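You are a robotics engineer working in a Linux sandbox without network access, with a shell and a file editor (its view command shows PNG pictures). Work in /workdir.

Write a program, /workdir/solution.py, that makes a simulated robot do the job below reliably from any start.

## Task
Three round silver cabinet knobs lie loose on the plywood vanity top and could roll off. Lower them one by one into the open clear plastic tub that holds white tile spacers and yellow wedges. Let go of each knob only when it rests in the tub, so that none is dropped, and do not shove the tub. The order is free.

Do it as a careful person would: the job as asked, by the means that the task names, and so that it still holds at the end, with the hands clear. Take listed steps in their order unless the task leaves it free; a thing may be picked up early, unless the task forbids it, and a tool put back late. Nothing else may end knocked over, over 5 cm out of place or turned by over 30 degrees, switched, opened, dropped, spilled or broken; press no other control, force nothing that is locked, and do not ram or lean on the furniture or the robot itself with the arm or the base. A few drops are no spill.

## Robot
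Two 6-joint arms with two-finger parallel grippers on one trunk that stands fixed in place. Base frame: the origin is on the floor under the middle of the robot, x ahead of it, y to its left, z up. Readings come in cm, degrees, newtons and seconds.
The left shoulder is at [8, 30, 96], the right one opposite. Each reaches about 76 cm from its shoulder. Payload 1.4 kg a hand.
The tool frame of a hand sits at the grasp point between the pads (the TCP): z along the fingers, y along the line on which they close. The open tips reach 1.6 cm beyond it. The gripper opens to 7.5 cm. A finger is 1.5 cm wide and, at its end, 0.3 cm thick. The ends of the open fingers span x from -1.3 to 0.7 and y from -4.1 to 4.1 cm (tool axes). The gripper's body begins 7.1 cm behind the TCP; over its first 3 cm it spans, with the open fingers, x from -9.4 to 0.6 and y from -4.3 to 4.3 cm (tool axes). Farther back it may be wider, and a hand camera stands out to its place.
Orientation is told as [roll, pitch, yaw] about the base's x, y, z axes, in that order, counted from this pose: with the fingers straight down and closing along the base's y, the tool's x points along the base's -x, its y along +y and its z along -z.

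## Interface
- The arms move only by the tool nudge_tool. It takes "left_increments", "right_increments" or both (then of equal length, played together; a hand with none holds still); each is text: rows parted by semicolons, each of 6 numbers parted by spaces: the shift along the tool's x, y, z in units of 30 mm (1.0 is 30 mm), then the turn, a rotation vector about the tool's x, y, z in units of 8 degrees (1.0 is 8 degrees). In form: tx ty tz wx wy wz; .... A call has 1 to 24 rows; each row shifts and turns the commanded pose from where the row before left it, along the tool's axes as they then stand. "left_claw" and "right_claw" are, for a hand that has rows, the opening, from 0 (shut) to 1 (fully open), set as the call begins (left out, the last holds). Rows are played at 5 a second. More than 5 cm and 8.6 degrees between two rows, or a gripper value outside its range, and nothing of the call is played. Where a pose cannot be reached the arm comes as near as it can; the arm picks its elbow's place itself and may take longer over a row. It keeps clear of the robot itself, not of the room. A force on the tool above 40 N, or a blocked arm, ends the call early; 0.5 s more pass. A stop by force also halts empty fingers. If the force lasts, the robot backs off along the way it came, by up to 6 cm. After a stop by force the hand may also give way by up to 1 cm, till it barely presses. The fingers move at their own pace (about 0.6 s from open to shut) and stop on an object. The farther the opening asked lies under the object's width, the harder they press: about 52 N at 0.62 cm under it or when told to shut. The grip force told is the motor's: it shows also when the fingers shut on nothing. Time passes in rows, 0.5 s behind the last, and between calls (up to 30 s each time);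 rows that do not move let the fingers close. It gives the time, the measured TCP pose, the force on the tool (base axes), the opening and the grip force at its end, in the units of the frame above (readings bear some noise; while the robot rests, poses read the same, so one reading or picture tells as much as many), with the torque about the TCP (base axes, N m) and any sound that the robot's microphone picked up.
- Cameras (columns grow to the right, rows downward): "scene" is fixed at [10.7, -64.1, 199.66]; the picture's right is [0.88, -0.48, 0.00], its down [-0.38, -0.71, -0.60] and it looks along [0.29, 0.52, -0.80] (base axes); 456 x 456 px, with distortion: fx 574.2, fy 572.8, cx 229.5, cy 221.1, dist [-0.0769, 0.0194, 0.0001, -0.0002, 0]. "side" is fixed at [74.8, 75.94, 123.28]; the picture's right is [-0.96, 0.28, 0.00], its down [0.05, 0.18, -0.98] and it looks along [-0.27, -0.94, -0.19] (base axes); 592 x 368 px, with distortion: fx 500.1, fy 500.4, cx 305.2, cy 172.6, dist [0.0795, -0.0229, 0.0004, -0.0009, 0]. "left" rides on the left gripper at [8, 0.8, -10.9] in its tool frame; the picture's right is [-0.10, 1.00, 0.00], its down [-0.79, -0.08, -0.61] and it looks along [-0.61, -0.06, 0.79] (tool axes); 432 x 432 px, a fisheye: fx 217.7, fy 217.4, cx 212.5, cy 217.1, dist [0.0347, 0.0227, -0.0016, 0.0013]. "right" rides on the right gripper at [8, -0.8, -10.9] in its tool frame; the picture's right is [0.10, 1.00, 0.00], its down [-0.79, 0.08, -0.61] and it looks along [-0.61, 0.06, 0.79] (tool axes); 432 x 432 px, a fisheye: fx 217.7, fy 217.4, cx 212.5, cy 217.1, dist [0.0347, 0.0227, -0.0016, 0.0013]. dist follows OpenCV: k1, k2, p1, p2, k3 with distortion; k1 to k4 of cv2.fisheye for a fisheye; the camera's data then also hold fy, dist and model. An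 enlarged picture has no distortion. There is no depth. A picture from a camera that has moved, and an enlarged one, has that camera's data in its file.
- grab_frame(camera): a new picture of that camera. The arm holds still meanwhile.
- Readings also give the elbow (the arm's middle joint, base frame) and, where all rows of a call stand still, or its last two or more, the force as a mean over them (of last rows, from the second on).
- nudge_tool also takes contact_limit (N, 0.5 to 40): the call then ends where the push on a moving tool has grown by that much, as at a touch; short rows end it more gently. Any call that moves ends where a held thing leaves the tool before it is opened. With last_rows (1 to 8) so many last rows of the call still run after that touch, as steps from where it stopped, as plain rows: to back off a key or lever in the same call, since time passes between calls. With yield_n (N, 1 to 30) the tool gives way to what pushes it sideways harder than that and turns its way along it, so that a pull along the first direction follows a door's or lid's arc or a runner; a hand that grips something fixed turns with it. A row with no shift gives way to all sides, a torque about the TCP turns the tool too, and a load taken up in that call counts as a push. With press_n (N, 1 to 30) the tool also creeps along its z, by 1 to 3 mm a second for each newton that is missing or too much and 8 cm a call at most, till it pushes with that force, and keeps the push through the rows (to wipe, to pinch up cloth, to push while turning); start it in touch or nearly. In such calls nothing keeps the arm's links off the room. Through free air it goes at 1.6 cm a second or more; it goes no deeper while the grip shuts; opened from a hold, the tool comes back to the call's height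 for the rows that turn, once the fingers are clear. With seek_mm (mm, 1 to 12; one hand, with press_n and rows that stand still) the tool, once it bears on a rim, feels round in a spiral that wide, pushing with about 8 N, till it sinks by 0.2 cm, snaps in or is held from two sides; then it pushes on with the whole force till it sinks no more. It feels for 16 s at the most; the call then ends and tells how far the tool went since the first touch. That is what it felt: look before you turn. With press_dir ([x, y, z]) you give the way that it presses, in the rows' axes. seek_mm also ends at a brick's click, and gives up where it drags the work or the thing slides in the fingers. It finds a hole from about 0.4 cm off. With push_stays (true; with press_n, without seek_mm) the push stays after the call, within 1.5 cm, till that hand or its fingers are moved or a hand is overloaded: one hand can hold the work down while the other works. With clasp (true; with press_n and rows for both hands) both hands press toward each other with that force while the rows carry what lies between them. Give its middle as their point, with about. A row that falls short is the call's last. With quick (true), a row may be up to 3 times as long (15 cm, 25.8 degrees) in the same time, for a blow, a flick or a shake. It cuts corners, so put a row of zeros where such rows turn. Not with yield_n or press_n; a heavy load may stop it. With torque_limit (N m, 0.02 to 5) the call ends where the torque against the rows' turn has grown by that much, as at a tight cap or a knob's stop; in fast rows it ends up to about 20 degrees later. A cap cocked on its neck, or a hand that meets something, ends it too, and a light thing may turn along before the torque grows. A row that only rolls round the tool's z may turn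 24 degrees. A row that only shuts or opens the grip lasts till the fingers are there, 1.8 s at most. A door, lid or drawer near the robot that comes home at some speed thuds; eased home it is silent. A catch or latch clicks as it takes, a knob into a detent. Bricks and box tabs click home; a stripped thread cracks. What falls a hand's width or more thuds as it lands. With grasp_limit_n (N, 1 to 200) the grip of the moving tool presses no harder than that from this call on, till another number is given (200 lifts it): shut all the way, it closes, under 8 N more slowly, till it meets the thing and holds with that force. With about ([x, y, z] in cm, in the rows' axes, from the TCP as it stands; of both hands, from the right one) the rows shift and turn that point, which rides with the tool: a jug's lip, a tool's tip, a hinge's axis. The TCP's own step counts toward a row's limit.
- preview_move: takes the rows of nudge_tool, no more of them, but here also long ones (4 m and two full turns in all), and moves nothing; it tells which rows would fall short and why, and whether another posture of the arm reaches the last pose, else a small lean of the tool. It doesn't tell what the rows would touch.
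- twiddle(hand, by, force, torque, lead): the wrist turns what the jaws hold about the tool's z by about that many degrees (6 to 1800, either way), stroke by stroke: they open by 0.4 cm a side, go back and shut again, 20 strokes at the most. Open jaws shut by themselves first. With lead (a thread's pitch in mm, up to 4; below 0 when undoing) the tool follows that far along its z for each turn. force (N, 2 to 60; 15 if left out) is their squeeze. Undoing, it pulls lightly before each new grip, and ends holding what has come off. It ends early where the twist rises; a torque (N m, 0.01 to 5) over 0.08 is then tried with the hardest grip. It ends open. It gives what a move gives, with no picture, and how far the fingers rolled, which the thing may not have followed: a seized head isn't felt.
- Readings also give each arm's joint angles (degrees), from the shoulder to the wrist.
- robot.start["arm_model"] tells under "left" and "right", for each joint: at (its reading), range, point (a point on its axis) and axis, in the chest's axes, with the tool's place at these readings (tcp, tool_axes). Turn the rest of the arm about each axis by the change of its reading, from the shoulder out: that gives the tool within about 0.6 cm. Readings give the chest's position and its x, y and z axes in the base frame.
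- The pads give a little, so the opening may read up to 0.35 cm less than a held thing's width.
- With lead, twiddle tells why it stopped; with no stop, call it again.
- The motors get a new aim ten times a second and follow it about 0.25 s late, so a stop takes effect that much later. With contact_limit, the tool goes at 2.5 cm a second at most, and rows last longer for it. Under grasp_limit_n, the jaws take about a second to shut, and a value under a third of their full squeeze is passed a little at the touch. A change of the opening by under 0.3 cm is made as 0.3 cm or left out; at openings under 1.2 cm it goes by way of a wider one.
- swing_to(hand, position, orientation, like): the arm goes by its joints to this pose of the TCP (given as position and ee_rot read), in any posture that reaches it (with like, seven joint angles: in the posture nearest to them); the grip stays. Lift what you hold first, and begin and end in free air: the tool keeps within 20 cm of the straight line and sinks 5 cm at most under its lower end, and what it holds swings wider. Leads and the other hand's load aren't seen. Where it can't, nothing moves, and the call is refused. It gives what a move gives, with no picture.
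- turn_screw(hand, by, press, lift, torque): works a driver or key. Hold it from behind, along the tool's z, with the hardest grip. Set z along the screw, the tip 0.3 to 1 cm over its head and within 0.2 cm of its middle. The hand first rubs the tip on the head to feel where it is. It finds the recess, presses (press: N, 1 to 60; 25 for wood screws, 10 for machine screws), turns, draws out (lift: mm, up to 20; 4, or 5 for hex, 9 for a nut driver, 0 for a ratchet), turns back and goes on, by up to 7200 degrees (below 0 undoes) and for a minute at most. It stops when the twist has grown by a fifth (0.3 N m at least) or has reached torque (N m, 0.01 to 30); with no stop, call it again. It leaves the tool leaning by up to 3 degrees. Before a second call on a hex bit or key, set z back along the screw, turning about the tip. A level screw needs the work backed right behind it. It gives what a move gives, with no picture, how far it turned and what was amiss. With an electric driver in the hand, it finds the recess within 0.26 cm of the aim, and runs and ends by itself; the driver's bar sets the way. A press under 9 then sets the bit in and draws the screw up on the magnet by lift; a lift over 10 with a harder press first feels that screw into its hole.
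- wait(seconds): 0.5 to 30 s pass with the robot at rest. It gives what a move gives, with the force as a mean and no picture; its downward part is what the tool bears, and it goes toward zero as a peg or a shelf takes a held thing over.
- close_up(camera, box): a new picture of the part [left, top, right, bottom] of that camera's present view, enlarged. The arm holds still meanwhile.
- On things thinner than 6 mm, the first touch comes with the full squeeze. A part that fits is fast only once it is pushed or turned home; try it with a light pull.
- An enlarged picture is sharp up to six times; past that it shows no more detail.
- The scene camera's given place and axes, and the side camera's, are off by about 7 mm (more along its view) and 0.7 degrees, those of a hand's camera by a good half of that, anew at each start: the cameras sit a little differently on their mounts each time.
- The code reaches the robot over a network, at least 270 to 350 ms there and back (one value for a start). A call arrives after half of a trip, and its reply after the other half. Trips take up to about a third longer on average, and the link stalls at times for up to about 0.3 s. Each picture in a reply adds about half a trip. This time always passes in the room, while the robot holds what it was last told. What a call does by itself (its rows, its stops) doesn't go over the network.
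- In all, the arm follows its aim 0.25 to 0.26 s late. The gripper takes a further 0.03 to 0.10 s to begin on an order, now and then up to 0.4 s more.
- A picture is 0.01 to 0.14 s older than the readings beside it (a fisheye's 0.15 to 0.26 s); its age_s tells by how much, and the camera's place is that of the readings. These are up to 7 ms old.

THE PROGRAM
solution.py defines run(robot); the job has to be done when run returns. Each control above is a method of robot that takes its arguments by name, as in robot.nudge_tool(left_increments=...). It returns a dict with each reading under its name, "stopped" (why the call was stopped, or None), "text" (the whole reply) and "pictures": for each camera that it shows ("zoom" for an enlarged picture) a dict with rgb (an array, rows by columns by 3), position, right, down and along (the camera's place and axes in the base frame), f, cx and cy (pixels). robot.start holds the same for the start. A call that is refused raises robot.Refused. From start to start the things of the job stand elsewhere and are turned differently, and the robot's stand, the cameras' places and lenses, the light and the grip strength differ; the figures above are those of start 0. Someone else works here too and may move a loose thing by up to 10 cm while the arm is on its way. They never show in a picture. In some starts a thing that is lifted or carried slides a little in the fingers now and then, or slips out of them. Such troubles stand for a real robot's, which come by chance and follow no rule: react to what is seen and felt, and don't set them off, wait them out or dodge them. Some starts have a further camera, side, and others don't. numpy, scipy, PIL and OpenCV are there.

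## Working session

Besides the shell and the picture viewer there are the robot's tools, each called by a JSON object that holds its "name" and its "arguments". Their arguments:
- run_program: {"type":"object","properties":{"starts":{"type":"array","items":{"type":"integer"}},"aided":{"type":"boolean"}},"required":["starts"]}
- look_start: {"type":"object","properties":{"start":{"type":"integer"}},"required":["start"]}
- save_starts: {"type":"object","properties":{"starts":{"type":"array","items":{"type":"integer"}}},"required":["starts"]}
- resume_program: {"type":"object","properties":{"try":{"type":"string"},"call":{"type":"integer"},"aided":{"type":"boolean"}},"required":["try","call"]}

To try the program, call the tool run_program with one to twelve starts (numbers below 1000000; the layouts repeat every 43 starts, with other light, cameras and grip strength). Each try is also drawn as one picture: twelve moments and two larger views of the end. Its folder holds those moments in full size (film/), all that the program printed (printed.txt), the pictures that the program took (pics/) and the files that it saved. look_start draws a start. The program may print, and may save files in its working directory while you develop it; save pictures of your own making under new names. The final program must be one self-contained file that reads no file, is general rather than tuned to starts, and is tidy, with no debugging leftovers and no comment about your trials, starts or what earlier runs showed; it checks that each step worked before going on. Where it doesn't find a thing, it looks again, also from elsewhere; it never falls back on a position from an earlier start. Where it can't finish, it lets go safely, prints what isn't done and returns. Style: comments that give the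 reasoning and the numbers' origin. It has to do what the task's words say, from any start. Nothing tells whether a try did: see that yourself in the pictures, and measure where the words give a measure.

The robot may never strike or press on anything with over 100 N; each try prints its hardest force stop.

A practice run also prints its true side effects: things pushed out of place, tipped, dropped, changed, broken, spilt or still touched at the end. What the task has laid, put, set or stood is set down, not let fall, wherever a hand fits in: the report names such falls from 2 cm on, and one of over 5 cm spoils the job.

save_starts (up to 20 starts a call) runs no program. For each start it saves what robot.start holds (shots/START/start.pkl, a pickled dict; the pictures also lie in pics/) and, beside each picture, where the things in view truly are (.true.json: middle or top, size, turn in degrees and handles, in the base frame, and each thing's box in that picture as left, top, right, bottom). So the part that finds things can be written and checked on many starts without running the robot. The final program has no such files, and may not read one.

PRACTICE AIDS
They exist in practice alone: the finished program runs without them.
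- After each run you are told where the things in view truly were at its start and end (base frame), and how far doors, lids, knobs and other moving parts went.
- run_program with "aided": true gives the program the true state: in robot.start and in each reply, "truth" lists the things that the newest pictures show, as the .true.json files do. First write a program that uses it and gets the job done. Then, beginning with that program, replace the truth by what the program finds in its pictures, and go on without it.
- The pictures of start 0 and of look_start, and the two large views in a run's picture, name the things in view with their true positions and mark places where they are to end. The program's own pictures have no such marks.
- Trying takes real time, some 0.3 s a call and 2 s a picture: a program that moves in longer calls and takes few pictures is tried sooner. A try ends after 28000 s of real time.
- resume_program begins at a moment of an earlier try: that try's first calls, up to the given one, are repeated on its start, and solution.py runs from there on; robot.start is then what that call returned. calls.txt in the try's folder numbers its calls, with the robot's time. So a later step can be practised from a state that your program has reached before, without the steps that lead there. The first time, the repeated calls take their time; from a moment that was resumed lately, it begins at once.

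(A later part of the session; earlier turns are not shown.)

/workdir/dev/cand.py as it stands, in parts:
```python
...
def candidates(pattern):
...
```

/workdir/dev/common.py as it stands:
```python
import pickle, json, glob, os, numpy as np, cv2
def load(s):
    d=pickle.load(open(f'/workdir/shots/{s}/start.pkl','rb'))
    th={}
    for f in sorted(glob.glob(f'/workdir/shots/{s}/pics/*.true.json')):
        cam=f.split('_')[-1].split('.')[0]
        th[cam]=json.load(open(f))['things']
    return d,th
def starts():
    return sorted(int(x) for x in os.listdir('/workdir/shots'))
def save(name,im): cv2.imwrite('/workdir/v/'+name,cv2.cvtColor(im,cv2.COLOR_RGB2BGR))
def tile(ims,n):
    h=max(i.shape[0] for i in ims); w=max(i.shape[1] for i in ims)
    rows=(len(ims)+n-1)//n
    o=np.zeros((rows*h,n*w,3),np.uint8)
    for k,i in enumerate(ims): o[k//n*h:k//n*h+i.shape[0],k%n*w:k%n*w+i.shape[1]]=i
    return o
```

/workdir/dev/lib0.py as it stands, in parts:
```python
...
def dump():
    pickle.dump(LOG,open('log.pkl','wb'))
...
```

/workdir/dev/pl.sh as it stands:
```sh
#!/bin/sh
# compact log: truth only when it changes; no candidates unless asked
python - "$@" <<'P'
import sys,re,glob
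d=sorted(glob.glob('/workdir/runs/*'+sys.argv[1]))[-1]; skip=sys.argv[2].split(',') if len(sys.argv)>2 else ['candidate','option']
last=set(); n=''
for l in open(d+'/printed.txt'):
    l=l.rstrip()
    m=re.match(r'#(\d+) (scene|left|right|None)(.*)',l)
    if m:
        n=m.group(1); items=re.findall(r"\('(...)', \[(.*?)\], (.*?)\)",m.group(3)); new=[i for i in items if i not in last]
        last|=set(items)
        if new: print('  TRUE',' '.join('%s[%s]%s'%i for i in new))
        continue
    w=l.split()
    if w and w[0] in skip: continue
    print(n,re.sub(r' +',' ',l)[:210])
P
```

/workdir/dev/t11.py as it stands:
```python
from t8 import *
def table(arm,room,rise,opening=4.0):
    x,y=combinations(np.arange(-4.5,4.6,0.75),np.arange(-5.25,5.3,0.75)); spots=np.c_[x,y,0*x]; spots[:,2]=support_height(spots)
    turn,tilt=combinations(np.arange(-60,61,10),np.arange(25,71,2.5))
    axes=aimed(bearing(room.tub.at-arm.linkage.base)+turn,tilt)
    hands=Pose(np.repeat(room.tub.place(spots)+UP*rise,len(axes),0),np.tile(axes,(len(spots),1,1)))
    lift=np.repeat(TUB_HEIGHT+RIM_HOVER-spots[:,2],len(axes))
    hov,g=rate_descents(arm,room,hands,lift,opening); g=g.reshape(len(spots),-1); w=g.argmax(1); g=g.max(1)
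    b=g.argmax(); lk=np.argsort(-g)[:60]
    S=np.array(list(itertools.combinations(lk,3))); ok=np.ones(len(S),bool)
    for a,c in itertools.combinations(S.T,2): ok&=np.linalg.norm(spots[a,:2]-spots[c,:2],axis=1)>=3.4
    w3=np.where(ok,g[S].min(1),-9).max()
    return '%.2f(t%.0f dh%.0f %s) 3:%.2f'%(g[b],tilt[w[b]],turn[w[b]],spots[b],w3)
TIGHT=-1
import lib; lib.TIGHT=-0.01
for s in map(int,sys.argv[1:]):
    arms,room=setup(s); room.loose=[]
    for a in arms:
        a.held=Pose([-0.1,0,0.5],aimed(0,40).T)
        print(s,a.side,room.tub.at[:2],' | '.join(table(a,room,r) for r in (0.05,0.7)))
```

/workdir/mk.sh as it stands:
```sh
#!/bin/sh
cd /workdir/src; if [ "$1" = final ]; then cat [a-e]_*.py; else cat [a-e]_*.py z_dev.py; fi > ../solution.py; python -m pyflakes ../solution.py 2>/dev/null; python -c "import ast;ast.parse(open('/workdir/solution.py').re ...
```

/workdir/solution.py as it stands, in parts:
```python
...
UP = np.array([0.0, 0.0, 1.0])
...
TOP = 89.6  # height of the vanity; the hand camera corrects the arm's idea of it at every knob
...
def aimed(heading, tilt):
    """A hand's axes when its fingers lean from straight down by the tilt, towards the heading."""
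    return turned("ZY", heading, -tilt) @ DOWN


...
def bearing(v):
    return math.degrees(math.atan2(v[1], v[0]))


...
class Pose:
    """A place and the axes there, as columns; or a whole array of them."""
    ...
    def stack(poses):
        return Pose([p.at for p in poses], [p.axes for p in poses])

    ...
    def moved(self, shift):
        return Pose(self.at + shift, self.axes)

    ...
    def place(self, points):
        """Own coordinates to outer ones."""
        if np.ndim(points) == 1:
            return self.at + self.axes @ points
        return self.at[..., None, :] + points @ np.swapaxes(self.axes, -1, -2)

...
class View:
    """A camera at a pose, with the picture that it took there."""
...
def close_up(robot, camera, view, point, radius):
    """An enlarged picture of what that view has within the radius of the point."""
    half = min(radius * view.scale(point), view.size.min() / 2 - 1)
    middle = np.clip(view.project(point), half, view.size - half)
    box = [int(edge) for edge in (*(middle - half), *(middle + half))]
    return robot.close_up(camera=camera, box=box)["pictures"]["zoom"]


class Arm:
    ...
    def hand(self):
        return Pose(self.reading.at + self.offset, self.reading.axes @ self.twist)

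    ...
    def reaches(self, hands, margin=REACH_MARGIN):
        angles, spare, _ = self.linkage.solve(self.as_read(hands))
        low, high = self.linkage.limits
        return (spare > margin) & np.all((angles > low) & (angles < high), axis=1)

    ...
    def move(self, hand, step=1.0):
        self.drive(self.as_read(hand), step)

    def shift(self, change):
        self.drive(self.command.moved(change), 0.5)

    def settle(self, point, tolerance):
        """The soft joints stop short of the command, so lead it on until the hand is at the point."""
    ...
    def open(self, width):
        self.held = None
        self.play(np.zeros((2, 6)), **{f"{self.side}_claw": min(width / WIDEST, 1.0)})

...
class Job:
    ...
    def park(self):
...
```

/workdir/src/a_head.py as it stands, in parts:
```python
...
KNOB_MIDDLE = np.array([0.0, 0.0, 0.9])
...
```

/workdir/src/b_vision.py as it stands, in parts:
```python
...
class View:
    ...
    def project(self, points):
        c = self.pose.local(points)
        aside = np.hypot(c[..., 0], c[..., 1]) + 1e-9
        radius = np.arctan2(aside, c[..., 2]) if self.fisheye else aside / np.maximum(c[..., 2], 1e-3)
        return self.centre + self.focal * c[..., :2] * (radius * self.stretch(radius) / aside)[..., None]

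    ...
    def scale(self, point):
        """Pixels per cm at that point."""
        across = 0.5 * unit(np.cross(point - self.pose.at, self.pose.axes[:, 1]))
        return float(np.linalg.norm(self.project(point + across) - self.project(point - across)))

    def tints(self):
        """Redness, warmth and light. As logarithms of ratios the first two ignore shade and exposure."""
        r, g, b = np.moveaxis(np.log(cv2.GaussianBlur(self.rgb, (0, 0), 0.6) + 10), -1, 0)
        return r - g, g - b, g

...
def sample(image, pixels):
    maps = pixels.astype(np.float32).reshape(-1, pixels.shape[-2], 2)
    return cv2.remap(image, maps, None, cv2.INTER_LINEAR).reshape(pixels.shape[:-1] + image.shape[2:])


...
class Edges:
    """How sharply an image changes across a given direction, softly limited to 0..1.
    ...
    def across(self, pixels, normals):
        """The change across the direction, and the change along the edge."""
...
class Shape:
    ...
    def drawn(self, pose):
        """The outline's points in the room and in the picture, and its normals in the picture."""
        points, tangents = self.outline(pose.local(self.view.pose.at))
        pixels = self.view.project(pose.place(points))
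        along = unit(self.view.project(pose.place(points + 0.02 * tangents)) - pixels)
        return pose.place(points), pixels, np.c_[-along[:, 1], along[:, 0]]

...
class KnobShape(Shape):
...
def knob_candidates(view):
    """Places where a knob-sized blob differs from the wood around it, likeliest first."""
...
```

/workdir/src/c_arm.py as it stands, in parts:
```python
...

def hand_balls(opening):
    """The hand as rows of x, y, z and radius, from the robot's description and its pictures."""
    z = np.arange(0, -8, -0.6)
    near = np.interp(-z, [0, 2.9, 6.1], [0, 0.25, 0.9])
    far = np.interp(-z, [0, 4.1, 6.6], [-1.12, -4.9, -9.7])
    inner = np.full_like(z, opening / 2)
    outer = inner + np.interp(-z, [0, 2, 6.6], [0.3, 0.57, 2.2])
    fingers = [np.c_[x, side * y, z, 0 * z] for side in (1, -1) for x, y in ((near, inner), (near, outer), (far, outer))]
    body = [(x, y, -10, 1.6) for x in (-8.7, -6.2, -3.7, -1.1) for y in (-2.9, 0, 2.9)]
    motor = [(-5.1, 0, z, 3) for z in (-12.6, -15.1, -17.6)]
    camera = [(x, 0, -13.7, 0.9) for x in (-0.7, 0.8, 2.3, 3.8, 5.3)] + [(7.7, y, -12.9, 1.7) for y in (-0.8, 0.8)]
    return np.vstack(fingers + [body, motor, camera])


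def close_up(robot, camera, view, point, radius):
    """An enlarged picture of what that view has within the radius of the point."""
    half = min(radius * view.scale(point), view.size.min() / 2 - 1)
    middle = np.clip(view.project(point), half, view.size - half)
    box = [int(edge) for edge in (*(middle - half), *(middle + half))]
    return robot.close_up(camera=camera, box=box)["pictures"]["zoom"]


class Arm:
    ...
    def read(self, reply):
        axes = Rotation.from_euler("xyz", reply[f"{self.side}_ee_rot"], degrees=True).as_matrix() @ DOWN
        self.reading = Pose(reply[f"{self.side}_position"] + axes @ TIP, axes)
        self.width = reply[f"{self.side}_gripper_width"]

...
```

{"name": "run_program", "arguments": {"starts": [1], "aided": true}}

```text
start 1: the program ran to its end; ended at 24 s after 23 calls; force stops 0; side effects: none; picture: runs/008_start1/film.png
truly, at the start (base frame, cm): cabinet knob middle [56.1, 27.4, 90.8], turned 81.0 degrees; clear plastic tub middle [61.5, 0.7, 93.5], turned -90.0 degrees; cabinet knob middle [50.3, -3.7, 90.8], turned -38.0 degrees; cabinet knob middle [47.3, 20.5, 90.8], turned 98.0 degrees; construction screw middle [45.9, -19.5, 90.4], turned -88.0 degrees; construction screw middle [45.9, -19.5, 91.2], turned 92.0 degrees; construction screw middle [45.9, -19.5, 92.0], turned -88.0 degrees; construction screw middle [45.9, -19.5, 92.8], turned 91.0 degrees; construction screw middle [47.0, -20.1, 90.4], turned 92.0 degrees; construction screw middle [45.9, -19.5, 93.6], turned -88.0 degrees; construction screw middle [47.0, -20.1, 91.2], turned -88.0 degrees; construction screw middle [47.0, -20.1, 92.0], turned 92.0 degrees; construction screw middle [47.0, -20.1, 92.8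], turned -88.0 degrees; construction screw middle [47.0, -20.1, 93.6], turned 91.0 degrees; construction screw middle [48.0, -19.4, 90.4], turned -89.0 degrees; construction screw middle [48.0, -19.4, 91.2], turned 92.0 degrees
truly, at the end (base frame, cm): cabinet knob middle [56.1, 27.4, 90.8], turned 81.0 degrees; clear plastic tub middle [61.5, 0.7, 93.5], turned -90.0 degrees; cabinet knob middle [50.3, -3.7, 90.8], turned -38.0 degrees; cabinet knob middle [47.3, 20.5, 90.8], turned 98.0 degrees; construction screw middle [45.9, -19.5, 93.6], turned -88.0 degrees; construction screw middle [45.9, -19.5, 92.8], turned 91.0 degrees; construction screw middle [45.9, -19.5, 92.0], turned -88.0 degrees; construction screw middle [47.0, -20.1, 93.6], turned 91.0 degrees; construction screw middle [45.9, -19.5, 91.2], turned 92.0 degrees; bit holder middle [48.6, -21.5, 94.7], turned -88.0 degrees; construction screw middle [47.0, -20.1, 92.8], turned -88.0 degrees; construction screw middle [45.9, -19.5, 90.4], turned -88.0 degrees; construction screw middle [47.0, -20.1, 92.0], turned 92.0 degrees; construction screw middle [47.0, -20.1, 91.2], turned -88.0 degrees; construction screw middle [47.0, -20.1, 90.4], turned 92.0 degrees; screw box middle [48.5, -19.7, 98.0], turned -88.0 degrees
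18  91.22] h-80 t69.4> 0.46 0.18
#15 scene [('cab', [56.1, 27.4, 90.8], 0), ('cle', [61.5, 0.7, 93.5], -90.0), ('cab', [50.3, -3.7, 90.8], 0), ('cab', [47.3, 20.5, 90.8], 0)]
    candidate <[ 71.02 -27.44  89.6 ] yaw-0 ax[ 0. -0.]> 0.43 0.28
#16 scene [('cab', [56.1, 27.4, 90.8], 0), ('cle', [61.5, 0.7, 93.5], -90.0), ('cab', [50.3, -3.7, 90.8], 0), ('cab', [47.3, 20.5, 90.8], 0)]
    candidate <[ 80.91 -10.46  91.22] h-180 t69.4> 0.43 0.14
#17 scene [('cab', [56.1, 27.4, 90.8], 0), ('cle', [61.5, 0.7, 93.5], -90.0), ('cab', [50.3, -3.7, 90.8], 0), ('cab', [47.3, 20.5, 90.8], 0)]
    candidate <[79.89 -2.38 91.22] h179 t69.4> 0.43 0.32
#18 scene [('cab', [56.1, 27.4, 90.8], 0), ('cle', [61.5, 0.7, 93.5], -90.0), ('cab', [50.3, -3.7, 90.8], 0), ('cab', [47.3, 20.5, 90.8], 0)]
    candidate <[73.58 -4.47 91.22] h60 t69.4> 0.40 0.31
#19 scene [('cab', [56.1, 27.4, 90.8], 0), ('cle', [61.5, 0.7, 93.5], -90.0), ('cab', [50.3, -3.7, 90.8], 0), ('cab', [47.3, 20.5, 90.8], 0)]
    candidate <[80.5   3.92 91.22] h-176 t69.4> 0.40 0.39
#20 scene [('cab', [56.1, 27.4, 90.8], 0), ('cle', [61.5, 0.7, 93.5], -90.0), ('cab', [50.3, -3.7, 90.8], 0), ('cab', [47.3, 20.5, 90.8], 0)]
    candidate <[ 76.69 -12.14  91.22] h-60 t69.4> 0.39 0.19
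#21 scene [('cab', [56.1, 27.4, 90.8], 0), ('cle', [61.5, 0.7, 93.5], -90.0), ('cab', [50.3, -3.7, 90.8], 0), ('cab', [47.3, 20.5, 90.8], 0)]
    candidate <[72.02 -3.06 91.22] h61 t69.4> 0.37 0.35
[False]
#23 TEXT clock: 24.0 | left_position: [34.69, 39.95, 102.95] | left_ee_rot: [1.6, -6.5, 89.5] | left_force: [-4.9, 0.0, -1.4] | left_moment: [-0.02, 0.0, -0.05] | left_gripper_width: 3.89 | left_gripper_force: 0.0 | left_joint angles: [-23.1, 10.8, 0.0, 80.6, 87.5, 96.6, 66.5] | left_elbow: [12.39, 32.7, 121.89] | left hand o []
CRASH Traceback (most recent call last):
  File "solution.py", line 1180, in run
    try: _run(_Spy(robot))
         ~~~~^^^^^^^^^^^^^
  File "solution.py", line 1148, in run
    Job(robot).run()
    ~~~~~~~~~~~~~~^^
  File "solution.py", line 1194, in experiment
    arm.move(goal, 3); arm.settle(goal.at, 0.5); shot("side%d" % tilt)
    ~~~~~~~~^^^^^^^^^
  File "solution.py", line 721, in move
    self.drive(self.as_read(hand), step)
    ~~~~~~~~~~^^^^^^^^^^^^^^^^^^^^^^^^^^
  File "solution.py", line 718, in drive
    self.play(rows)
    ~~~~~~~~~^^^^^^
  File "solution.py", line 708, in play
    raise Setback(f"the {self.side} arm stopped: {cut_short}")
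<run_path>.Setback: the left arm stopped: out of reach
```

```bash
cd /workdir; cat > src/z_dev.py <<'E'


import pickle as _pickle, traceback as _tb, time as _time, builtins as _bi
np.set_printoptions(precision=2, suppress=True, linewidth=200)
_LOG = []
_TXT = open("notes.txt", "w")
def _say(*a): _bi.print(*a, file=_TXT, flush=True)
def print(*a): _say(">>", *a); _bi.print(*a)
def _fmt(a):
    if isinstance(a, Pose):
        z = a.axes[:, 2]
        if z[2] > 0.9: return "<%s yaw%.0f ax%s>" % (a.at, bearing(a.axes[:, 0]), np.degrees(z[:2]).round(1))
        return "<%s h%.0f t%.1f>" % (a.at, bearing(z), math.degrees(math.acos(np.clip(-z[2], -1, 1))))
    if isinstance(a, (float, np.floating)): return "%.2f" % a
    return str(a)
def note(*args):
    _LOG.append(("note", args[0], [(a.at.copy(), a.axes.copy()) if isinstance(a, Pose) else a for a in args[1:]]))
    _say("   ", *map(_fmt, args))
class _Spy:
    def __init__(self, robot):
        self._r, self.start, self.Refused, self.n = robot, robot.start, robot.Refused, 0
        _LOG.append(("start", {}, robot.start))
    def __getattr__(self, name):
        def call(**kw):
            r = getattr(self._r, name)(**kw); self.n += 1
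            _LOG.append((name, kw, r))
            if r.get("pictures") and "truth" in r:
                _say("#%d" % self.n, kw.get("camera"), [(t["name"][:3], t["centre"], t.get("tilt") if "knob" in t["name"] else t.get("yaw")) for t in r["truth"] if "knob" in t["name"] or "tub" in t["name"]])
            elif r.get("pictures"): _say("#%d" % self.n, kw.get("camera"))
            odd = [l for l in r["text"].split("\n") if not l.startswith(("left_", "right_", "chest", "clock")) and l.strip()]
            if name == "nudge_tool" and (odd or r.get("stopped")): _say("#%d" % self.n, "TEXT", r.get("clock"), r.get("stopped"), odd)
            return r
        return call
_run = run
def run(robot):
    try: _run(_Spy(robot))
    except Exception: print("CRASH", _tb.format_exc())
    finally: _pickle.dump(_LOG, open("log.pkl", "wb"))
E
sed -i "s#/printed.txt#/notes.txt#" dev/pl.sh
python - <<'E'
import pickle
for s in range(20):
    d=pickle.load(open(f'/workdir/shots/{s}/start.pkl','rb')); print(s,d['pictures']['side']['position'],d['pictures']['scene']['position'])
E
cat > dev/e6.py <<'E'
def experiment(self):
    self.park()
    arm = self.arms[0]
    side = View(self.robot.start["pictures"]["side"])
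    arm.open(3.9)
    def shot(name, r=15):
        p = close_up(self.robot, "side", side, arm.hand.place(np.array([-1.0, 0, -10])), r)
        note("shot", name, arm.hand, arm.width)
    at = np.array([56.0, 34.0, 106.0]); head = bearing(side.pose.at - at) - 90
    for goal in (Pose(at, aimed(head, 35)), Pose(at + [3, 0, 8], aimed(head, 55)), Pose(at + [3, 3, 4], aimed(head + 50, 50))):
        if not arm.reaches(Pose.stack([goal]))[0]: print("no", goal.at); continue
        arm.move(goal, 3); arm.settle(goal.at, 0.5); shot("side")
    # touch the top with the tips, and then with the camera
    for tilt in (44, 52, 58, 66):
        goal = Pose([64, 40, TOP + 9], aimed(10, tilt))
        if not arm.reaches(Pose.stack([goal]))[0]: print("no", tilt); continue
        arm.move(goal, 3); arm.settle(goal.at, 0.5)
        low = arm.hand.place(np.array([7.7, 0, -12.9]))[2] - 1.7 - arm.hand.at[2]
        arm.move(arm.hand.moved(UP * (TOP + 2.5 - min(low, 0) - arm.hand.at[2])))
        zs = [arm.hand.at[2]]
        while len(zs) < 5 or zs[-5] - zs[-1] > 0.6:
            arm.shift(-0.4 * UP); zs.append(arm.hand.at[2])
            note("low", arm.hand.at[2] - TOP, arm.hand.place(np.array([7.7, 0, -12.9]))[2] - TOP)
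        cam = arm.hand.place(np.array([7.7, 0, -12.9]))
        print("tilt", tilt, _fmt(arm.hand), "tip", np.array(zs[-8:]) - TOP, "camera middle over top %.2f" % (cam[2] - TOP))
        shot("touch%d" % tilt)
        arm.shift(5 * UP)
Job.run = experiment
E
./mk.sh; cat dev/e6.py >> solution.py
```

```text
0 [ 74.8   75.94 123.28] [ 10.7  -64.1  199.66]
1 [  78.36 -107.44  148.9 ] [ 46.83  48.83 177.8 ]
2 [ 81.49  73.91 127.18] [-16.26  64.12 187.45]
3 [ 63.62 105.62 124.79] [ -4.5   79.6  210.96]
4 [ 52.34 105.71 157.7 ] [ 58.29  43.88 177.71]
5 [ 59.36 114.32 134.9 ] [ 41.62 -49.41 176.12]
6 [ 82.02  69.18 139.36] [ 78.9  -54.83 162.64]
7 [ 68.66 106.62 155.65] [ 84.71 -54.75 161.46]
8 [ 72.38  96.85 141.55] [ -5.78 -73.5  192.04]
9 [ 65.98  74.88 135.89] [ 12.27  55.73 163.52]
10 [ -6.16 -71.69 131.24] [ 40.24 101.21 169.38]
11 [ 75.33 109.17 127.93] [  4.13  46.95 168.15]
12 [-41.   175.29 182.9 ] [ 54.16  60.74 164.59]
13 [ 54.46 -27.87 189.12] [ 81.53  47.13 171.  ]
14 [ 73.74 -85.49 123.17] [ 14.9   53.24 167.97]
15 [ 69.11  72.28 139.06] [ 21.4   49.27 172.43]
16 [ 76.54 114.46 134.51] [ 28.67 -51.92 174.06]
17 [ 71.2  110.28 142.61] [  8.52 -55.26 169.6 ]
18 [ 63.66 116.44 127.11] [ 43.8   55.54 172.83]
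19 [ 86.38  67.88 132.26] [ 17.02  41.99 172.68]
1186 ../solution.py
```

{"name": "run_program", "arguments": {"starts": [0], "aided": true}}

```text
start 0: the program ran to its end; ended at 100 s after 78 calls; force stops 0; side effects: none; picture: runs/009_start0/film.png
truly, at the start (base frame, cm): cabinet knob middle [54.1, 18.9, 90.8], turned 76.0 degrees; clear plastic tub middle [66.5, 4.9, 93.5], turned -94.0 degrees; cabinet knob middle [46.7, -11.1, 90.8], turned -66.0 degrees; cabinet knob middle [52.0, -1.1, 90.8], turned 30.0 degrees; construction screw middle [50.9, -19.5, 90.4], turned -88.0 degrees; construction screw middle [50.9, -19.5, 91.2], turned 92.0 degrees; construction screw middle [50.9, -19.5, 92.0], turned -88.0 degrees; construction screw middle [52.0, -20.1, 90.4], turned 92.0 degrees; construction screw middle [50.9, -19.5, 92.8], turned 91.0 degrees; construction screw middle [52.0, -20.1, 91.2], turned -88.0 degrees; construction screw middle [52.0, -20.1, 92.0], turned 92.0 degrees; construction screw middle [50.9, -19.5, 93.6], turned -88.0 degrees; construction screw middle [52.0, -20.1, 92.8], turned -88.0 degrees; construction screw middle [52.0, -20.1, 93.6], turned 91.0 degrees; construction screw middle [53.0, -19.4, 90.4], turned -89.0 degrees; construction screw middle [53.0, -19.4, 91.2], turned 92.0 degrees
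truly, at the end (base frame, cm): cabinet knob middle [54.1, 18.9, 90.8], turned 76.0 degrees; clear plastic tub middle [66.5, 4.9, 93.5], turned -94.0 degrees; cabinet knob middle [46.7, -11.1, 90.8], turned -66.0 degrees; cabinet knob middle [52.0, -1.1, 90.8], turned 30.0 degrees; orange rag middle [77.8, 27.5, 91.4], its own corners [[70.2, 30.6, 89.9], [72.5, 16.7, 90.0], [83.3, 21.0, 89.9], [84.2, 34.6, 89.9]], 39% lying open; notched trowel middle [90.9, 39.5, 93.8], turned -90.0 degrees; left chest top drawer middle [66.1, 22.1, 72.1], slid to 0.0 (shut 0.0, open 41.2); tile spacer middle [62.2, 9.7, 91.2], turned -102.0 degrees; tile spacer middle [62.1, 9.7, 90.7], turned -69.0 degrees; tile spacer middle [62.1, 9.7, 90.2], turned -124.0 degrees; tile spacer middle [65.2, 9.5, 91.2], turned -99.0 degrees; tile spacer middle [65.3, 9.4, 90.7], turned -128.0 degrees; tile spacer middle [65.3, 9.4, 90.2], turned -132.0 degrees; tile spacer middle [68.4, 9.2, 91.2], turned -82.0 degrees; tile spacer middle [68.4, 9.2, 90.7], turned -72.0 degrees; tile spacer middle [68.4, 9.2, 90.2], turned -115.0 degrees
truly, parts that move: left chest top drawer slides from 0 (shut) to 412 (open) mm: 0 at the start, 0 to 0 on the way, 0 at the end
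no [ 56.  34. 106.]
no [ 59.  34. 114.]
tilt 44 <[64.31 39.95 89.33] h10 t45.3> tip [ 0.97  0.83  0.66  0.26 -0.08 -0.21 -0.23 -0.27] camera middle over top 3.33
tilt 52 <[64.49 40.17 89.27] h10 t53.3> tip [ 1.38  0.97  0.48 -0.07 -0.25 -0.3  -0.32 -0.33] camera middle over top 1.21
tilt 58 <[64.06 40.13 90.31] h10 t58.4> tip [2.14 1.68 1.3  0.88 0.7  0.68 0.67 0.71] camera middle over top 0.91
tilt 66 <[64.11 40.07 92.44] h10 t65.9> tip [4.13 3.71 3.45 2.91 2.8  2.79 2.77 2.84] camera middle over top 1.08
```

```bash
cd /workdir/dev; cat > t12.py <<'E'
from lib import *
L=pickle.load(open('/workdir/runs/009_start0/log.pkl','rb')); ims=[]
for i,e in enumerate(L):
    if e[0]=='note' and e[1]=='shot':
        v=View(L[i-1][2]['pictures']['zoom']); h=Pose(*e[2][1]); k=2
        im=cv2.resize(np.ascontiguousarray(np.clip((v.rgb/255)**0.6*255,0,255).astype(np.uint8)),None,fx=k,fy=k,interpolation=cv2.INTER_CUBIC)
        raw=im.copy()
        for b in hand_balls(3.9):
            p=h.place(b[:3]); u=v.project(p)*k
            cv2.circle(im,tuple(int(x) for x in u),max(1,int(b[3]*v.scale(p)*k)),(0,255,0),1)
        ims+= [raw,im]; print(im.shape)
save('a.png',cv2.resize(tile([ims[0],ims[1],ims[4],ims[5]],2),(1500,1500)))
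E
python t12.py
```

```text
(746, 1184, 3)
(746, 1184, 3)
(746, 1184, 3)
(746, 1184, 3)
(746, 1184, 3)
```

View /workdir/v/a.png

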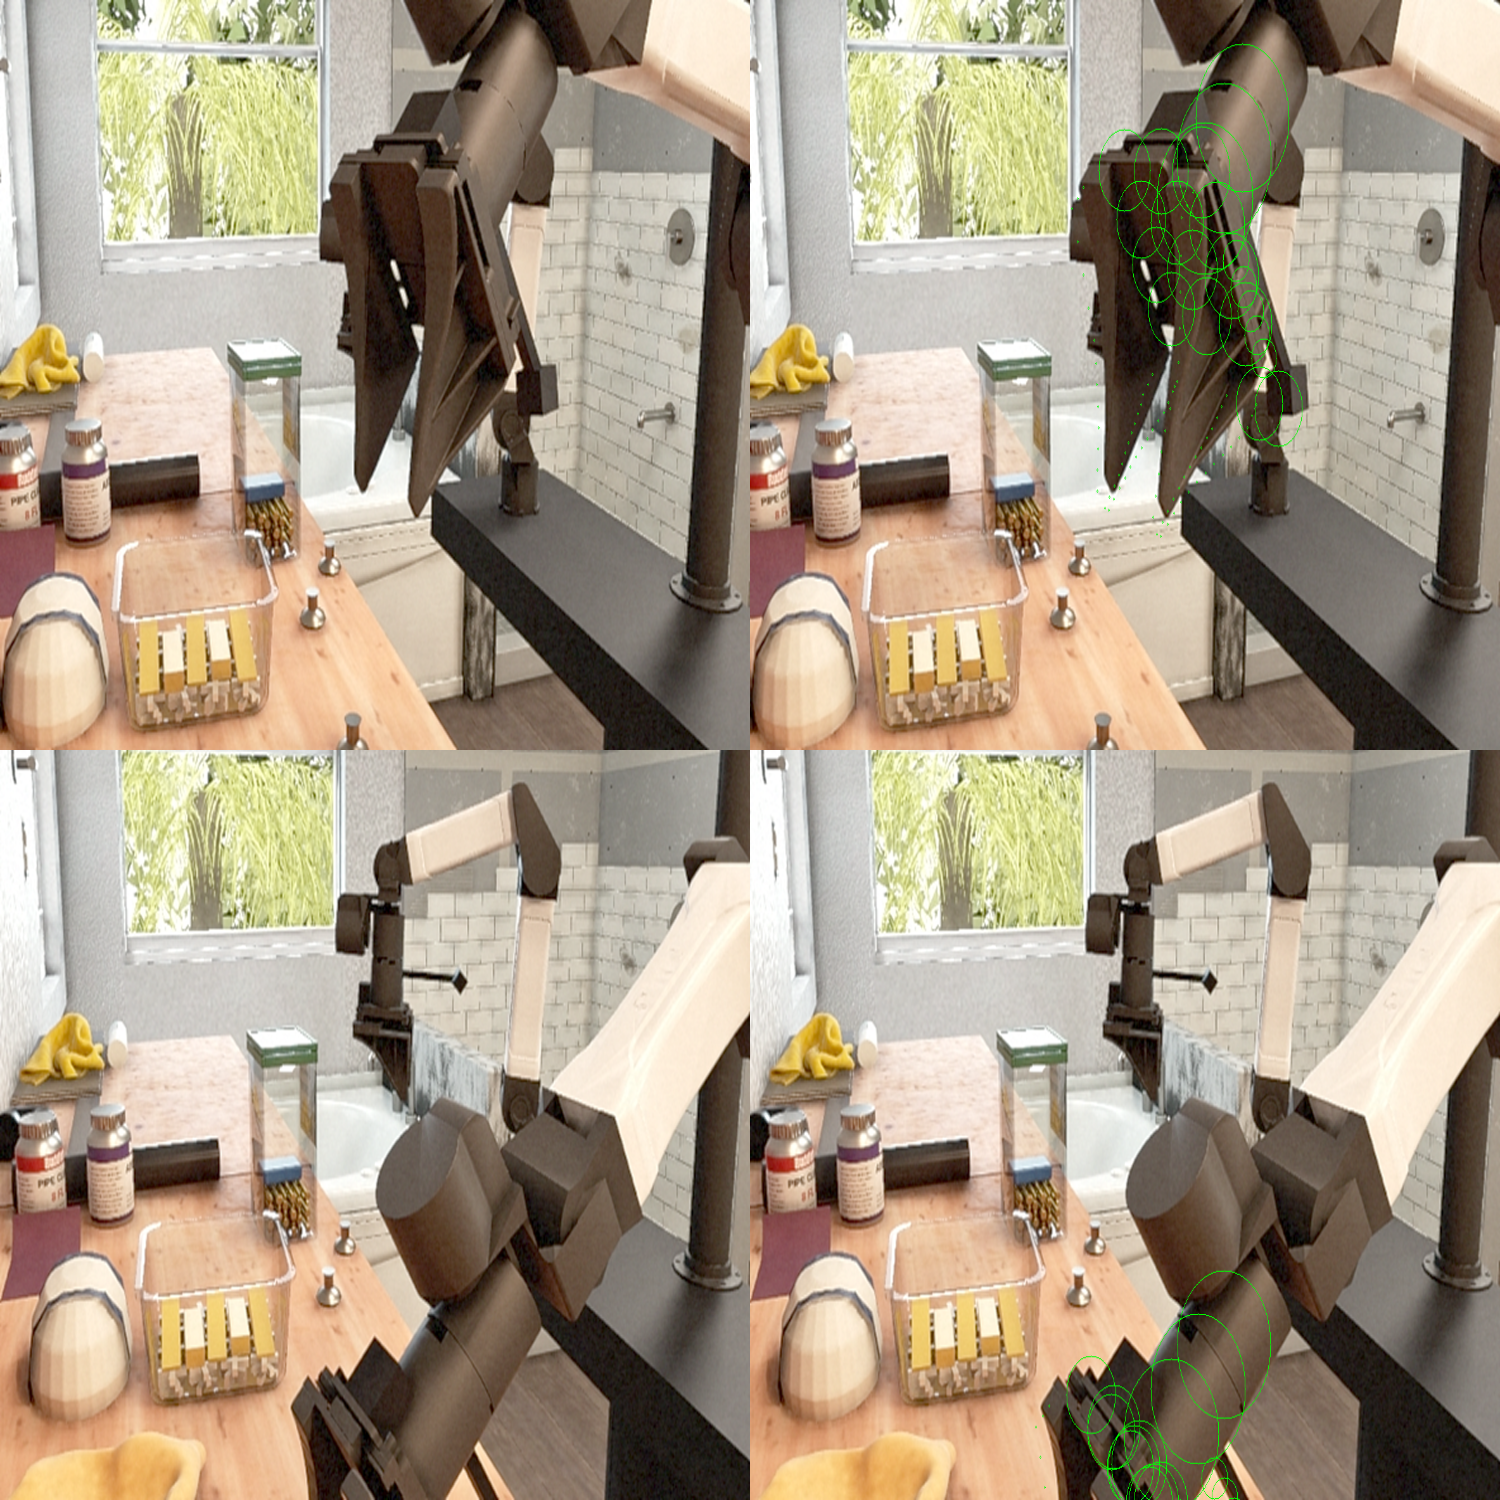

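```bash
cd /workdir; python - <<'E'
p='src/c_arm.py'; s=open(p).read()
a=s.index('def hand_balls'); b=s.index('def close_up')
s=s[:a]+'''def hand_balls(opening):
    """The hand as rows of x, y, z and radius, from the robot's description and its pictures."""
    z = np.linspace(0, -8.7, 13)
    near = np.interp(-z, [0, 2.9, 6.1, 8.7], [0, 0.25, 0.9, -0.1])
    far = np.interp(-z, [0, 4.1, 6.6], [-1.12, -4.9, -9.7])
    inner = np.full_like(z, opening / 2)
    outer = inner + np.interp(-z, [0, 2, 6.6], [0.3, 0.57, 2.2])
    edges = ((near, inner), (near, outer), (far, outer))
    fingers = [np.c_[x, side * y, z, 0 * z] for side in (1, -1) for x, y in edges]
    corners = list(itertools.product([-0.1], [-4.3, 0, 4.3], [-8.7, -9.7, -10.7, -11.7], [0]))
    body = list(itertools.product([-8.7, -5.2, -1.7], [-2.9, 0, 2.9], [-10.2], [1.6]))
    motor = [(-5.1, 0, z, 3) for z in (-12.6, -15.1, -17.6)]
    camera = [(x, 0, -13.7, 0.8) for x in (-0.7, 0.8, 2.3, 3.8, 5.3)] + [(7.7, y, -12.9, 1.6) for y in (-0.8, 0.8)]
    return np.vstack(fingers + [corners, body, motor, camera])


'''+s[b:]
open(p,'w').write(s)
E
cd dev; sed -i 's/opening=4.0/opening=3.8/' t11.py; python t11.py 0 6 16 13 7 9 19 14 1
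```

```text
0 left [66.5  4.9] 1.57(t55 dh20 [-0.8  2.2  2.9]) 3:0.90 | 1.83(t52 dh10 [0.8 1.5 3. ]) 3:0.94
0 right [66.5  4.9] 0.00(t62 dh-20 [-4.5 -3.8  3.3]) 3:0.00 | 0.04(t65 dh-10 [-0.8  2.2  2.9]) 3:0.00
6 left [66.4 -0.1] 0.24(t60 dh20 [1.5 1.5 3.1]) 3:0.00 | 0.61(t65 dh20 [2.2 3.  3.1]) 3:0.13
6 right [66.4 -0.1] 1.00(t60 dh-10 [-0.8  3.   2.9]) 3:0.52 | 1.24(t58 dh-20 [1.5 1.5 3.1]) 3:0.71
16 left [66.  -7.1] 0.00(t55 dh-20 [-4.5 -4.5  2.4]) 3:0.00 | 0.25(t65 dh10 [2.2 1.5 3.2]) 3:0.00
16 right [66.  -7.1] 1.32(t55 dh-20 [3.  0.  3.3]) 3:0.63 | 1.72(t55 dh-30 [ 2.2 -0.8  3.2]) 3:0.74
13 left [64.  -1.2] 1.13(t58 dh-20 [3.  0.  3.3]) 3:0.51 | 1.48(t58 dh-30 [ 2.2 -1.5  3.2]) 3:0.74
13 right [64.  -1.2] 1.85(t50 dh10 [-0.8  1.5  2.9]) 3:0.90 | 2.19(t50 dh0 [0.8 1.5 3. ]) 3:1.21
7 left [65.4  9.4] 2.00(t50 dh30 [-2.2 -1.5  3.2]) 3:1.02 | 2.08(t52 dh30 [-2.2 -1.5  3.2]) 3:1.34
7 right [65.4  9.4] 0.00(t60 dh-10 [-1.5  4.5  3. ]) 3:0.00 | 0.00(t68 dh-10 [-3.8  3.   3.2]) 3:0.00
9 left [63.  -2.4] 1.21(t58 dh20 [ 3.  -0.8  3.3]) 3:0.55 | 1.60(t55 dh20 [2.2 0.8 3.2]) 3:0.73
9 right [63.  -2.4] 1.95(t50 dh-20 [2.2 0.  3.2]) 3:0.90 | 2.08(t52 dh-30 [ 2.2 -0.8  3.2]) 3:1.18
19 left [64.3  1.2] 1.37(t55 dh20 [0.  2.2 2.9]) 3:0.72 | 1.81(t55 dh20 [0.8 2.2 2.8]) 3:0.99
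19 right [64.3  1.2] 1.00(t55 dh-10 [-0.8  2.2  2.9]) 3:0.51 | 1.42(t58 dh-20 [-0.8  2.2  2.9]) 3:0.65
14 left [ 62.8 -15.2] 0.00(t62 dh-10 [-4.5 -3.8  3.3]) 3:0.00 | 0.00(t62 dh-10 [-4.5 -4.5  2.4]) 3:0.00
14 right [ 62.8 -15.2] 2.11(t45 dh-20 [ 1.5 -0.8  3.1]) 3:1.39 | 2.50(t38 dh-20 [0.8 0.  3. ]) 3:1.61
1 left [61.5  0.7] 1.89(t50 dh30 [0.  1.5 2.9]) 3:0.90 | 2.20(t50 dh20 [0.8 1.5 3. ]) 3:1.22
1 right [61.5  0.7] 1.75(t52 dh-20 [-1.5  2.2  3. ]) 3:0.90 | 2.16(t52 dh-20 [-0.8  2.2  2.9]) 3:1.06
```

```bash
cd /workdir/dev; cat > t13.py <<'E'
from lib import *
import p0
# error of the scene camera at the knobs and the tub, by projecting the truth
for s in range(20):
    d,th=load(s); v=View(d['pictures']['scene']); out=[]
    C=knob_candidates(v)
    for t in th['scene']:
        if 'knob' in t['name']:
            c=min(C,key=lambda c:np.linalg.norm(c[0].at[:2]-t['centre'][:2])); out.append((c[0].at[:2]-t['centre'][:2]).round(1).tolist()+[round(float(c[1]),2),C.index(c)])
    print(s,out)
E
python t13.py; python - <<'E'
import pickle
d=pickle.load(open('/workdir/shots/0/start.pkl','rb')); print(d['arm_model']['left']['range'])
E
cd /workdir; grep -h -A1 "'cab'.*1[01][0-9])\|'cab'.*18[0-9])\|'cab'.*17[0-9])" runs/006*/printed.txt | grep -A1 scene | grep candidate | sort | uniq | head -30
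```

```text
0 [[0.4, -2.4, 0.85, 0], [0.3, -2.2, 0.75, 2], [0.2, -2.2, 0.84, 1]]
1 [[-0.6, 0.6, 0.75, 2], [-0.8, 1.0, 0.92, 0], [-0.8, 0.8, 0.78, 1]]
2 [[-1.1, 0.2, 0.6, 2], [-0.7, 0.8, 0.76, 1], [-0.7, 0.4, 0.85, 0]]
3 [[-0.0, 0.3, 0.85, 0], [0.5, 0.0, 0.8, 2], [0.2, 0.1, 0.8, 1]]
4 [[0.5, 0.1, 0.72, 2], [0.5, -0.2, 0.79, 1], [0.5, 0.1, 0.87, 0]]
5 [[1.3, 1.2, 0.75, 2], [-0.9, 1.6, 0.52, 5], [1.0, 1.5, 0.82, 0]]
6 [[0.1, 0.2, 0.76, 0], [0.1, 0.3, 0.56, 3], [-0.1, 0.7, 0.73, 1]]
7 [[-0.4, 0.9, 0.72, 2], [0.0, 1.0, 0.85, 0], [0.0, 0.7, 0.84, 1]]
8 [[-1.8, 1.9, 0.79, 1], [-1.5, 1.5, 0.85, 0], [-1.4, 1.7, 0.78, 2]]
9 [[0.9, -1.2, 0.86, 0], [0.7, -1.8, 0.8, 1], [0.9, -1.4, 0.65, 2]]
10 [[-0.6, -0.7, 0.72, 1], [-0.4, -1.5, 0.62, 2], [-0.4, -0.7, 0.77, 0]]
11 [[-1.4, 1.2, 0.58, 3], [-1.8, 1.8, 0.74, 1], [-1.9, 1.7, 0.86, 0]]
12 [[-0.8, 0.6, 0.85, 0], [-1.4, -0.2, 0.35, 12], [-1.0, 0.2, 0.73, 1]]
13 [[0.9, 1.4, 0.82, 1], [0.8, 1.2, 0.85, 0], [0.9, 1.3, 0.59, 3]]
14 [[-0.0, -0.6, 0.86, 0], [0.3, -0.7, 0.85, 2], [0.1, -0.7, 0.85, 1]]
15 [[-0.4, 1.5, 0.76, 2], [-0.4, 1.8, 0.83, 0], [-0.6, 1.4, 0.8, 1]]
16 [[0.0, 2.4, 0.78, 2], [-0.4, 1.2, 0.84, 1], [-0.2, 1.2, 0.87, 0]]
17 [[1.5, -0.2, 0.82, 2], [1.2, -0.5, 0.85, 1], [1.1, -0.3, 0.87, 0]]
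18 [[1.0, -0.6, 0.85, 0], [0.7, -0.7, 0.75, 2], [0.8, -0.8, 0.81, 1]]
19 [[0.6, -1.4, 0.48, 4], [0.6, -1.2, 0.88, 1], [0.6, -1.2, 0.89, 0]]
[[-148.0, 173.0], [-88.0, 118.0], [0.0, 0.0], [2.0, 175.0], [-88.0, 88.0], [2.0, 178.0], [-118.0, 118.0]]
    candidate <[ 53.2  -28.19  91.22] h-179 t69.4> 0.54 0.45
    candidate <[ 53.2  -28.26  91.22] h-180 t69.4> 0.53 0.42
    candidate <[ 53.21 -28.28  91.22] h-179 t69.4> 0.54 0.45
    candidate <[ 54.86 -33.44  91.22] h-178 t69.4> 0.35 0.27
    candidate <[ 72.75 -22.08  91.22] h-60 t69.4> 0.46 0.27
    candidate <[ 73.46 -22.04  91.22] h-61 t69.4> 0.46 0.27
    candidate <[ 73.53 -22.11  91.22] h-60 t69.4> 0.47 0.28
    candidate <[ 78.55 -33.42  91.22] h-40 t69.4> 0.37 0.31
    candidate <[43.31  9.68 89.6 ] yaw-0 ax[ 0. -0.]> 0.81 0.67
    candidate <[43.87 24.13 91.22] h-39 t69.4> 0.39 0.31
    candidate <[48.42 33.07 91.22] h-20 t69.4> 0.40 0.23
    candidate <[48.57 31.97 91.22] h-20 t69.4> 0.38 0.23
    candidate <[48.71 31.82 91.22] h-19 t69.4> 0.40 0.23
    candidate <[56.34 19.3  91.22] h-42 t69.4> 0.38 0.48
    candidate <[56.34 19.3  91.22] h-42 t69.4> 0.41 0.48
    candidate <[78.52  0.14 91.22] h80 t69.4> 0.49 0.22
    candidate <[78.57  0.15 91.22] h80 t69.4> 0.49 0.22
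    candidate <[78.62  0.12 91.22] h80 t69.4> 0.49 0.21
    candidate <[79.   50.17 89.6 ] yaw0 ax[0. 0.]> 0.57 0.20
    candidate <[79.01 45.3  89.6 ] yaw-0 ax[ 0. -0.]> 0.54 0.16
    candidate <[79.01 50.17 89.6 ] yaw0 ax[0. 0.]> 0.57 0.19
    candidate <[79.11 53.75 89.6 ] yaw0 ax[0. 0.]> 0.70 0.15
    candidate <[79.15 46.63 89.6 ] yaw-0 ax[ 0. -0.]> 0.55 0.17
    candidate <[79.24 53.74 89.6 ] yaw-0 ax[ 0. -0.]> 0.70 0.16
    candidate <[79.45 52.55 89.6 ] yaw-0 ax[ 0. -0.]> 0.71 0.16
    candidate <[79.59 -7.48 91.22] h100 t69.4> 0.45 0.14
    candidate <[80.48 40.01 91.22] h-80 t69.4> 0.59 0.17
    candidate <[80.51 -7.45 91.22] h100 t69.4> 0.45 0.15
    candidate <[80.63 -6.07 91.22] h100 t69.4> 0.44 0.14
    candidate <[80.68 38.14 91.22] h-160 t69.4> 0.58 0.18
```

```bash
cd /workdir/dev; cat > t14.py <<'E'
from cand import *
C=candidates('00[67]_*')
rows=[]
for c in C:
    v=View(c['pic']); sh=KnobShape(v); k=c['knob']
    edges=Edges(sh.image,max(1.0,0.05*v.scale(k.at)),sh.weak); _,px,n=sh.drawn(k)
    ac,al=edges.across(px,n); a=np.maximum(ac-al,0)/(ac+sh.weak)
    ang=np.degrees(np.arctan2(n[:,1],n[:,0]))%180; b=(ang//30).astype(int)%6
    m=np.sort([a[b==i].mean() if (b==i).any() else 0 for i in range(6)])
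    red,warm,light=v.tints(); wood=np.float32((red>0.2)&(warm>0.15)&(warm<0.7)&(light>3.8))
    t=np.radians(np.arange(0,360,10)); ring=v.project(k.place(KNOB_MIDDLE))+np.concatenate([r*v.scale(k.at)*np.c_[np.cos(t),np.sin(t)] for r in (2.4,2.8)])
    rows.append((c['true'] is not None,c['run'],k.at.round(0)[:2],c['true']['tilt'] if c['true'] else None,k.axes[2,2]>0.5,c['blob'],a.mean(),m[:3].mean(),sample(wood,ring[None]).mean()))
for r in sorted(rows,key=lambda r:-r[7])[:60]: print(*r[:5],'%.2f %.2f | %.2f wood %.2f'%r[5:])
print(len(rows),[r[1:4]+(round(r[7],2),) for r in rows if r[0] and r[7]<0.3])
E
python t14.py
```

```text
True 006_start3 [43.  1.] 0 True 0.80 0.67 | 0.65 wood 0.94
True 006_start3 [43. 10.] 0 True 0.80 0.67 | 0.64 wood 1.00
True 007_start3 [43. 10.] 0 True 0.80 0.67 | 0.64 wood 1.00
True 007_start3 [43.  0.] 0 True 0.78 0.67 | 0.64 wood 0.96
True 006_start3 [43.  0.] 0 True 0.78 0.67 | 0.64 wood 0.96
True 006_start1 [47. 21.] 0 True 0.82 0.65 | 0.63 wood 0.99
True 007_start18 [50. 29.] 0 True 0.85 0.66 | 0.63 wood 0.94
True 007_start1 [47. 21.] 0 True 0.82 0.65 | 0.63 wood 0.99
True 007_start18 [43. -7.] 0 True 0.74 0.66 | 0.63 wood 0.85
True 006_start1 [56. 28.] 0 True 0.76 0.65 | 0.61 wood 1.00
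True 007_start1 [55. 28.] 0 True 0.78 0.64 | 0.61 wood 1.00
True 006_start1 [55. 28.] 0 True 0.78 0.64 | 0.61 wood 1.00
True 007_start18 [45.  9.] 0 True 0.81 0.63 | 0.61 wood 0.86
True 006_start3 [56. 35.] 0 True 0.83 0.63 | 0.60 wood 0.98
True 007_start4 [40. -9.] 0 True 0.78 0.64 | 0.59 wood 1.00
True 006_start3 [50. 42.] 0 True 0.88 0.64 | 0.59 wood 1.00
True 006_start3 [56. 34.] 0 True 0.85 0.63 | 0.59 wood 1.00
True 007_start3 [56. 34.] 0 True 0.85 0.63 | 0.59 wood 1.00
True 007_start1 [49. -3.] 0 True 0.91 0.63 | 0.58 wood 1.00
True 006_start1 [49. -3.] 0 True 0.91 0.63 | 0.58 wood 1.00
True 007_start8 [42. 36.] 0 True 0.81 0.61 | 0.58 wood 1.00
True 007_start8 [40. 12.] 0 True 0.78 0.61 | 0.58 wood 0.99
True 006_start2 [48.  8.] 0 True 0.86 0.61 | 0.57 wood 1.00
True 007_start2 [48.  8.] 0 True 0.86 0.61 | 0.57 wood 1.00
True 007_start8 [43. -2.] 0 True 0.81 0.60 | 0.56 wood 1.00
True 007_start4 [52. 27.] 0 True 0.62 0.59 | 0.56 wood 1.00
True 007_start4 [47. 15.] 0 True 0.78 0.61 | 0.55 wood 1.00
True 007_start2 [46. -9.] 0 True 0.76 0.60 | 0.55 wood 1.00
True 006_start2 [46. -9.] 0 True 0.76 0.60 | 0.55 wood 1.00
True 006_start3 [56. 19.] 180 False 0.41 0.48 | 0.43 wood 1.00
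True 007_start2 [57. 26.] 0 True 0.70 0.49 | 0.40 wood 0.81
True 006_start2 [57. 26.] 0 True 0.70 0.49 | 0.40 wood 0.81
False 006_start3 [ 79. -33.] None False 0.37 0.30 | 0.26 wood 0.41
False 006_start2 [ 80. -39.] None False 0.43 0.27 | 0.21 wood 0.33
False 006_start2 [ 79. -38.] None False 0.43 0.26 | 0.19 wood 0.36
False 007_start2 [ 79. -38.] None False 0.43 0.26 | 0.19 wood 0.35
False 006_start3 [44. 24.] None False 0.39 0.30 | 0.17 wood 0.66
False 006_start3 [44. 24.] None False 0.40 0.29 | 0.17 wood 0.65
False 006_start2 [ 79. -33.] None False 0.46 0.26 | 0.17 wood 0.40
False 007_start4 [ 52. -40.] None False 0.46 0.26 | 0.16 wood 0.34
False 007_start18 [ 79. -38.] None False 0.53 0.23 | 0.16 wood 0.33
False 007_start18 [ 82. -31.] None True 0.46 0.27 | 0.16 wood 0.36
False 007_start3 [49. 35.] None False 0.39 0.24 | 0.15 wood 0.80
False 006_start3 [49. 35.] None False 0.39 0.24 | 0.15 wood 0.79
False 006_start3 [ 74. -22.] None False 0.46 0.29 | 0.15 wood 0.55
False 006_start3 [49. 32.] None False 0.40 0.23 | 0.14 wood 0.71
False 006_start3 [49. 33.] None False 0.37 0.23 | 0.14 wood 0.72
False 007_start4 [ 44. -39.] None False 0.51 0.23 | 0.14 wood 0.72
False 006_start2 [58. 36.] None False 0.41 0.23 | 0.13 wood 0.57
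False 006_start3 [ 73. -22.] None False 0.47 0.28 | 0.13 wood 0.54
False 006_start3 [ 74. -22.] None False 0.46 0.26 | 0.13 wood 0.53
False 007_start18 [ 46. -32.] None False 0.42 0.21 | 0.13 wood 0.76
False 007_start3 [ 73. -22.] None False 0.47 0.28 | 0.13 wood 0.54
False 006_start1 [ 71. -27.] None True 0.43 0.30 | 0.13 wood 0.62
False 007_start1 [ 71. -27.] None True 0.44 0.30 | 0.13 wood 0.62
False 006_start1 [80. -2.] None False 0.42 0.28 | 0.13 wood 0.57
False 006_start3 [79. 50.] None True 0.56 0.20 | 0.13 wood 1.00
False 007_start3 [79. 50.] None True 0.56 0.20 | 0.12 wood 1.00
False 006_start1 [80.  4.] None False 0.40 0.39 | 0.12 wood 0.45
False 007_start1 [80.  4.] None False 0.40 0.39 | 0.12 wood 0.45
141 []
```

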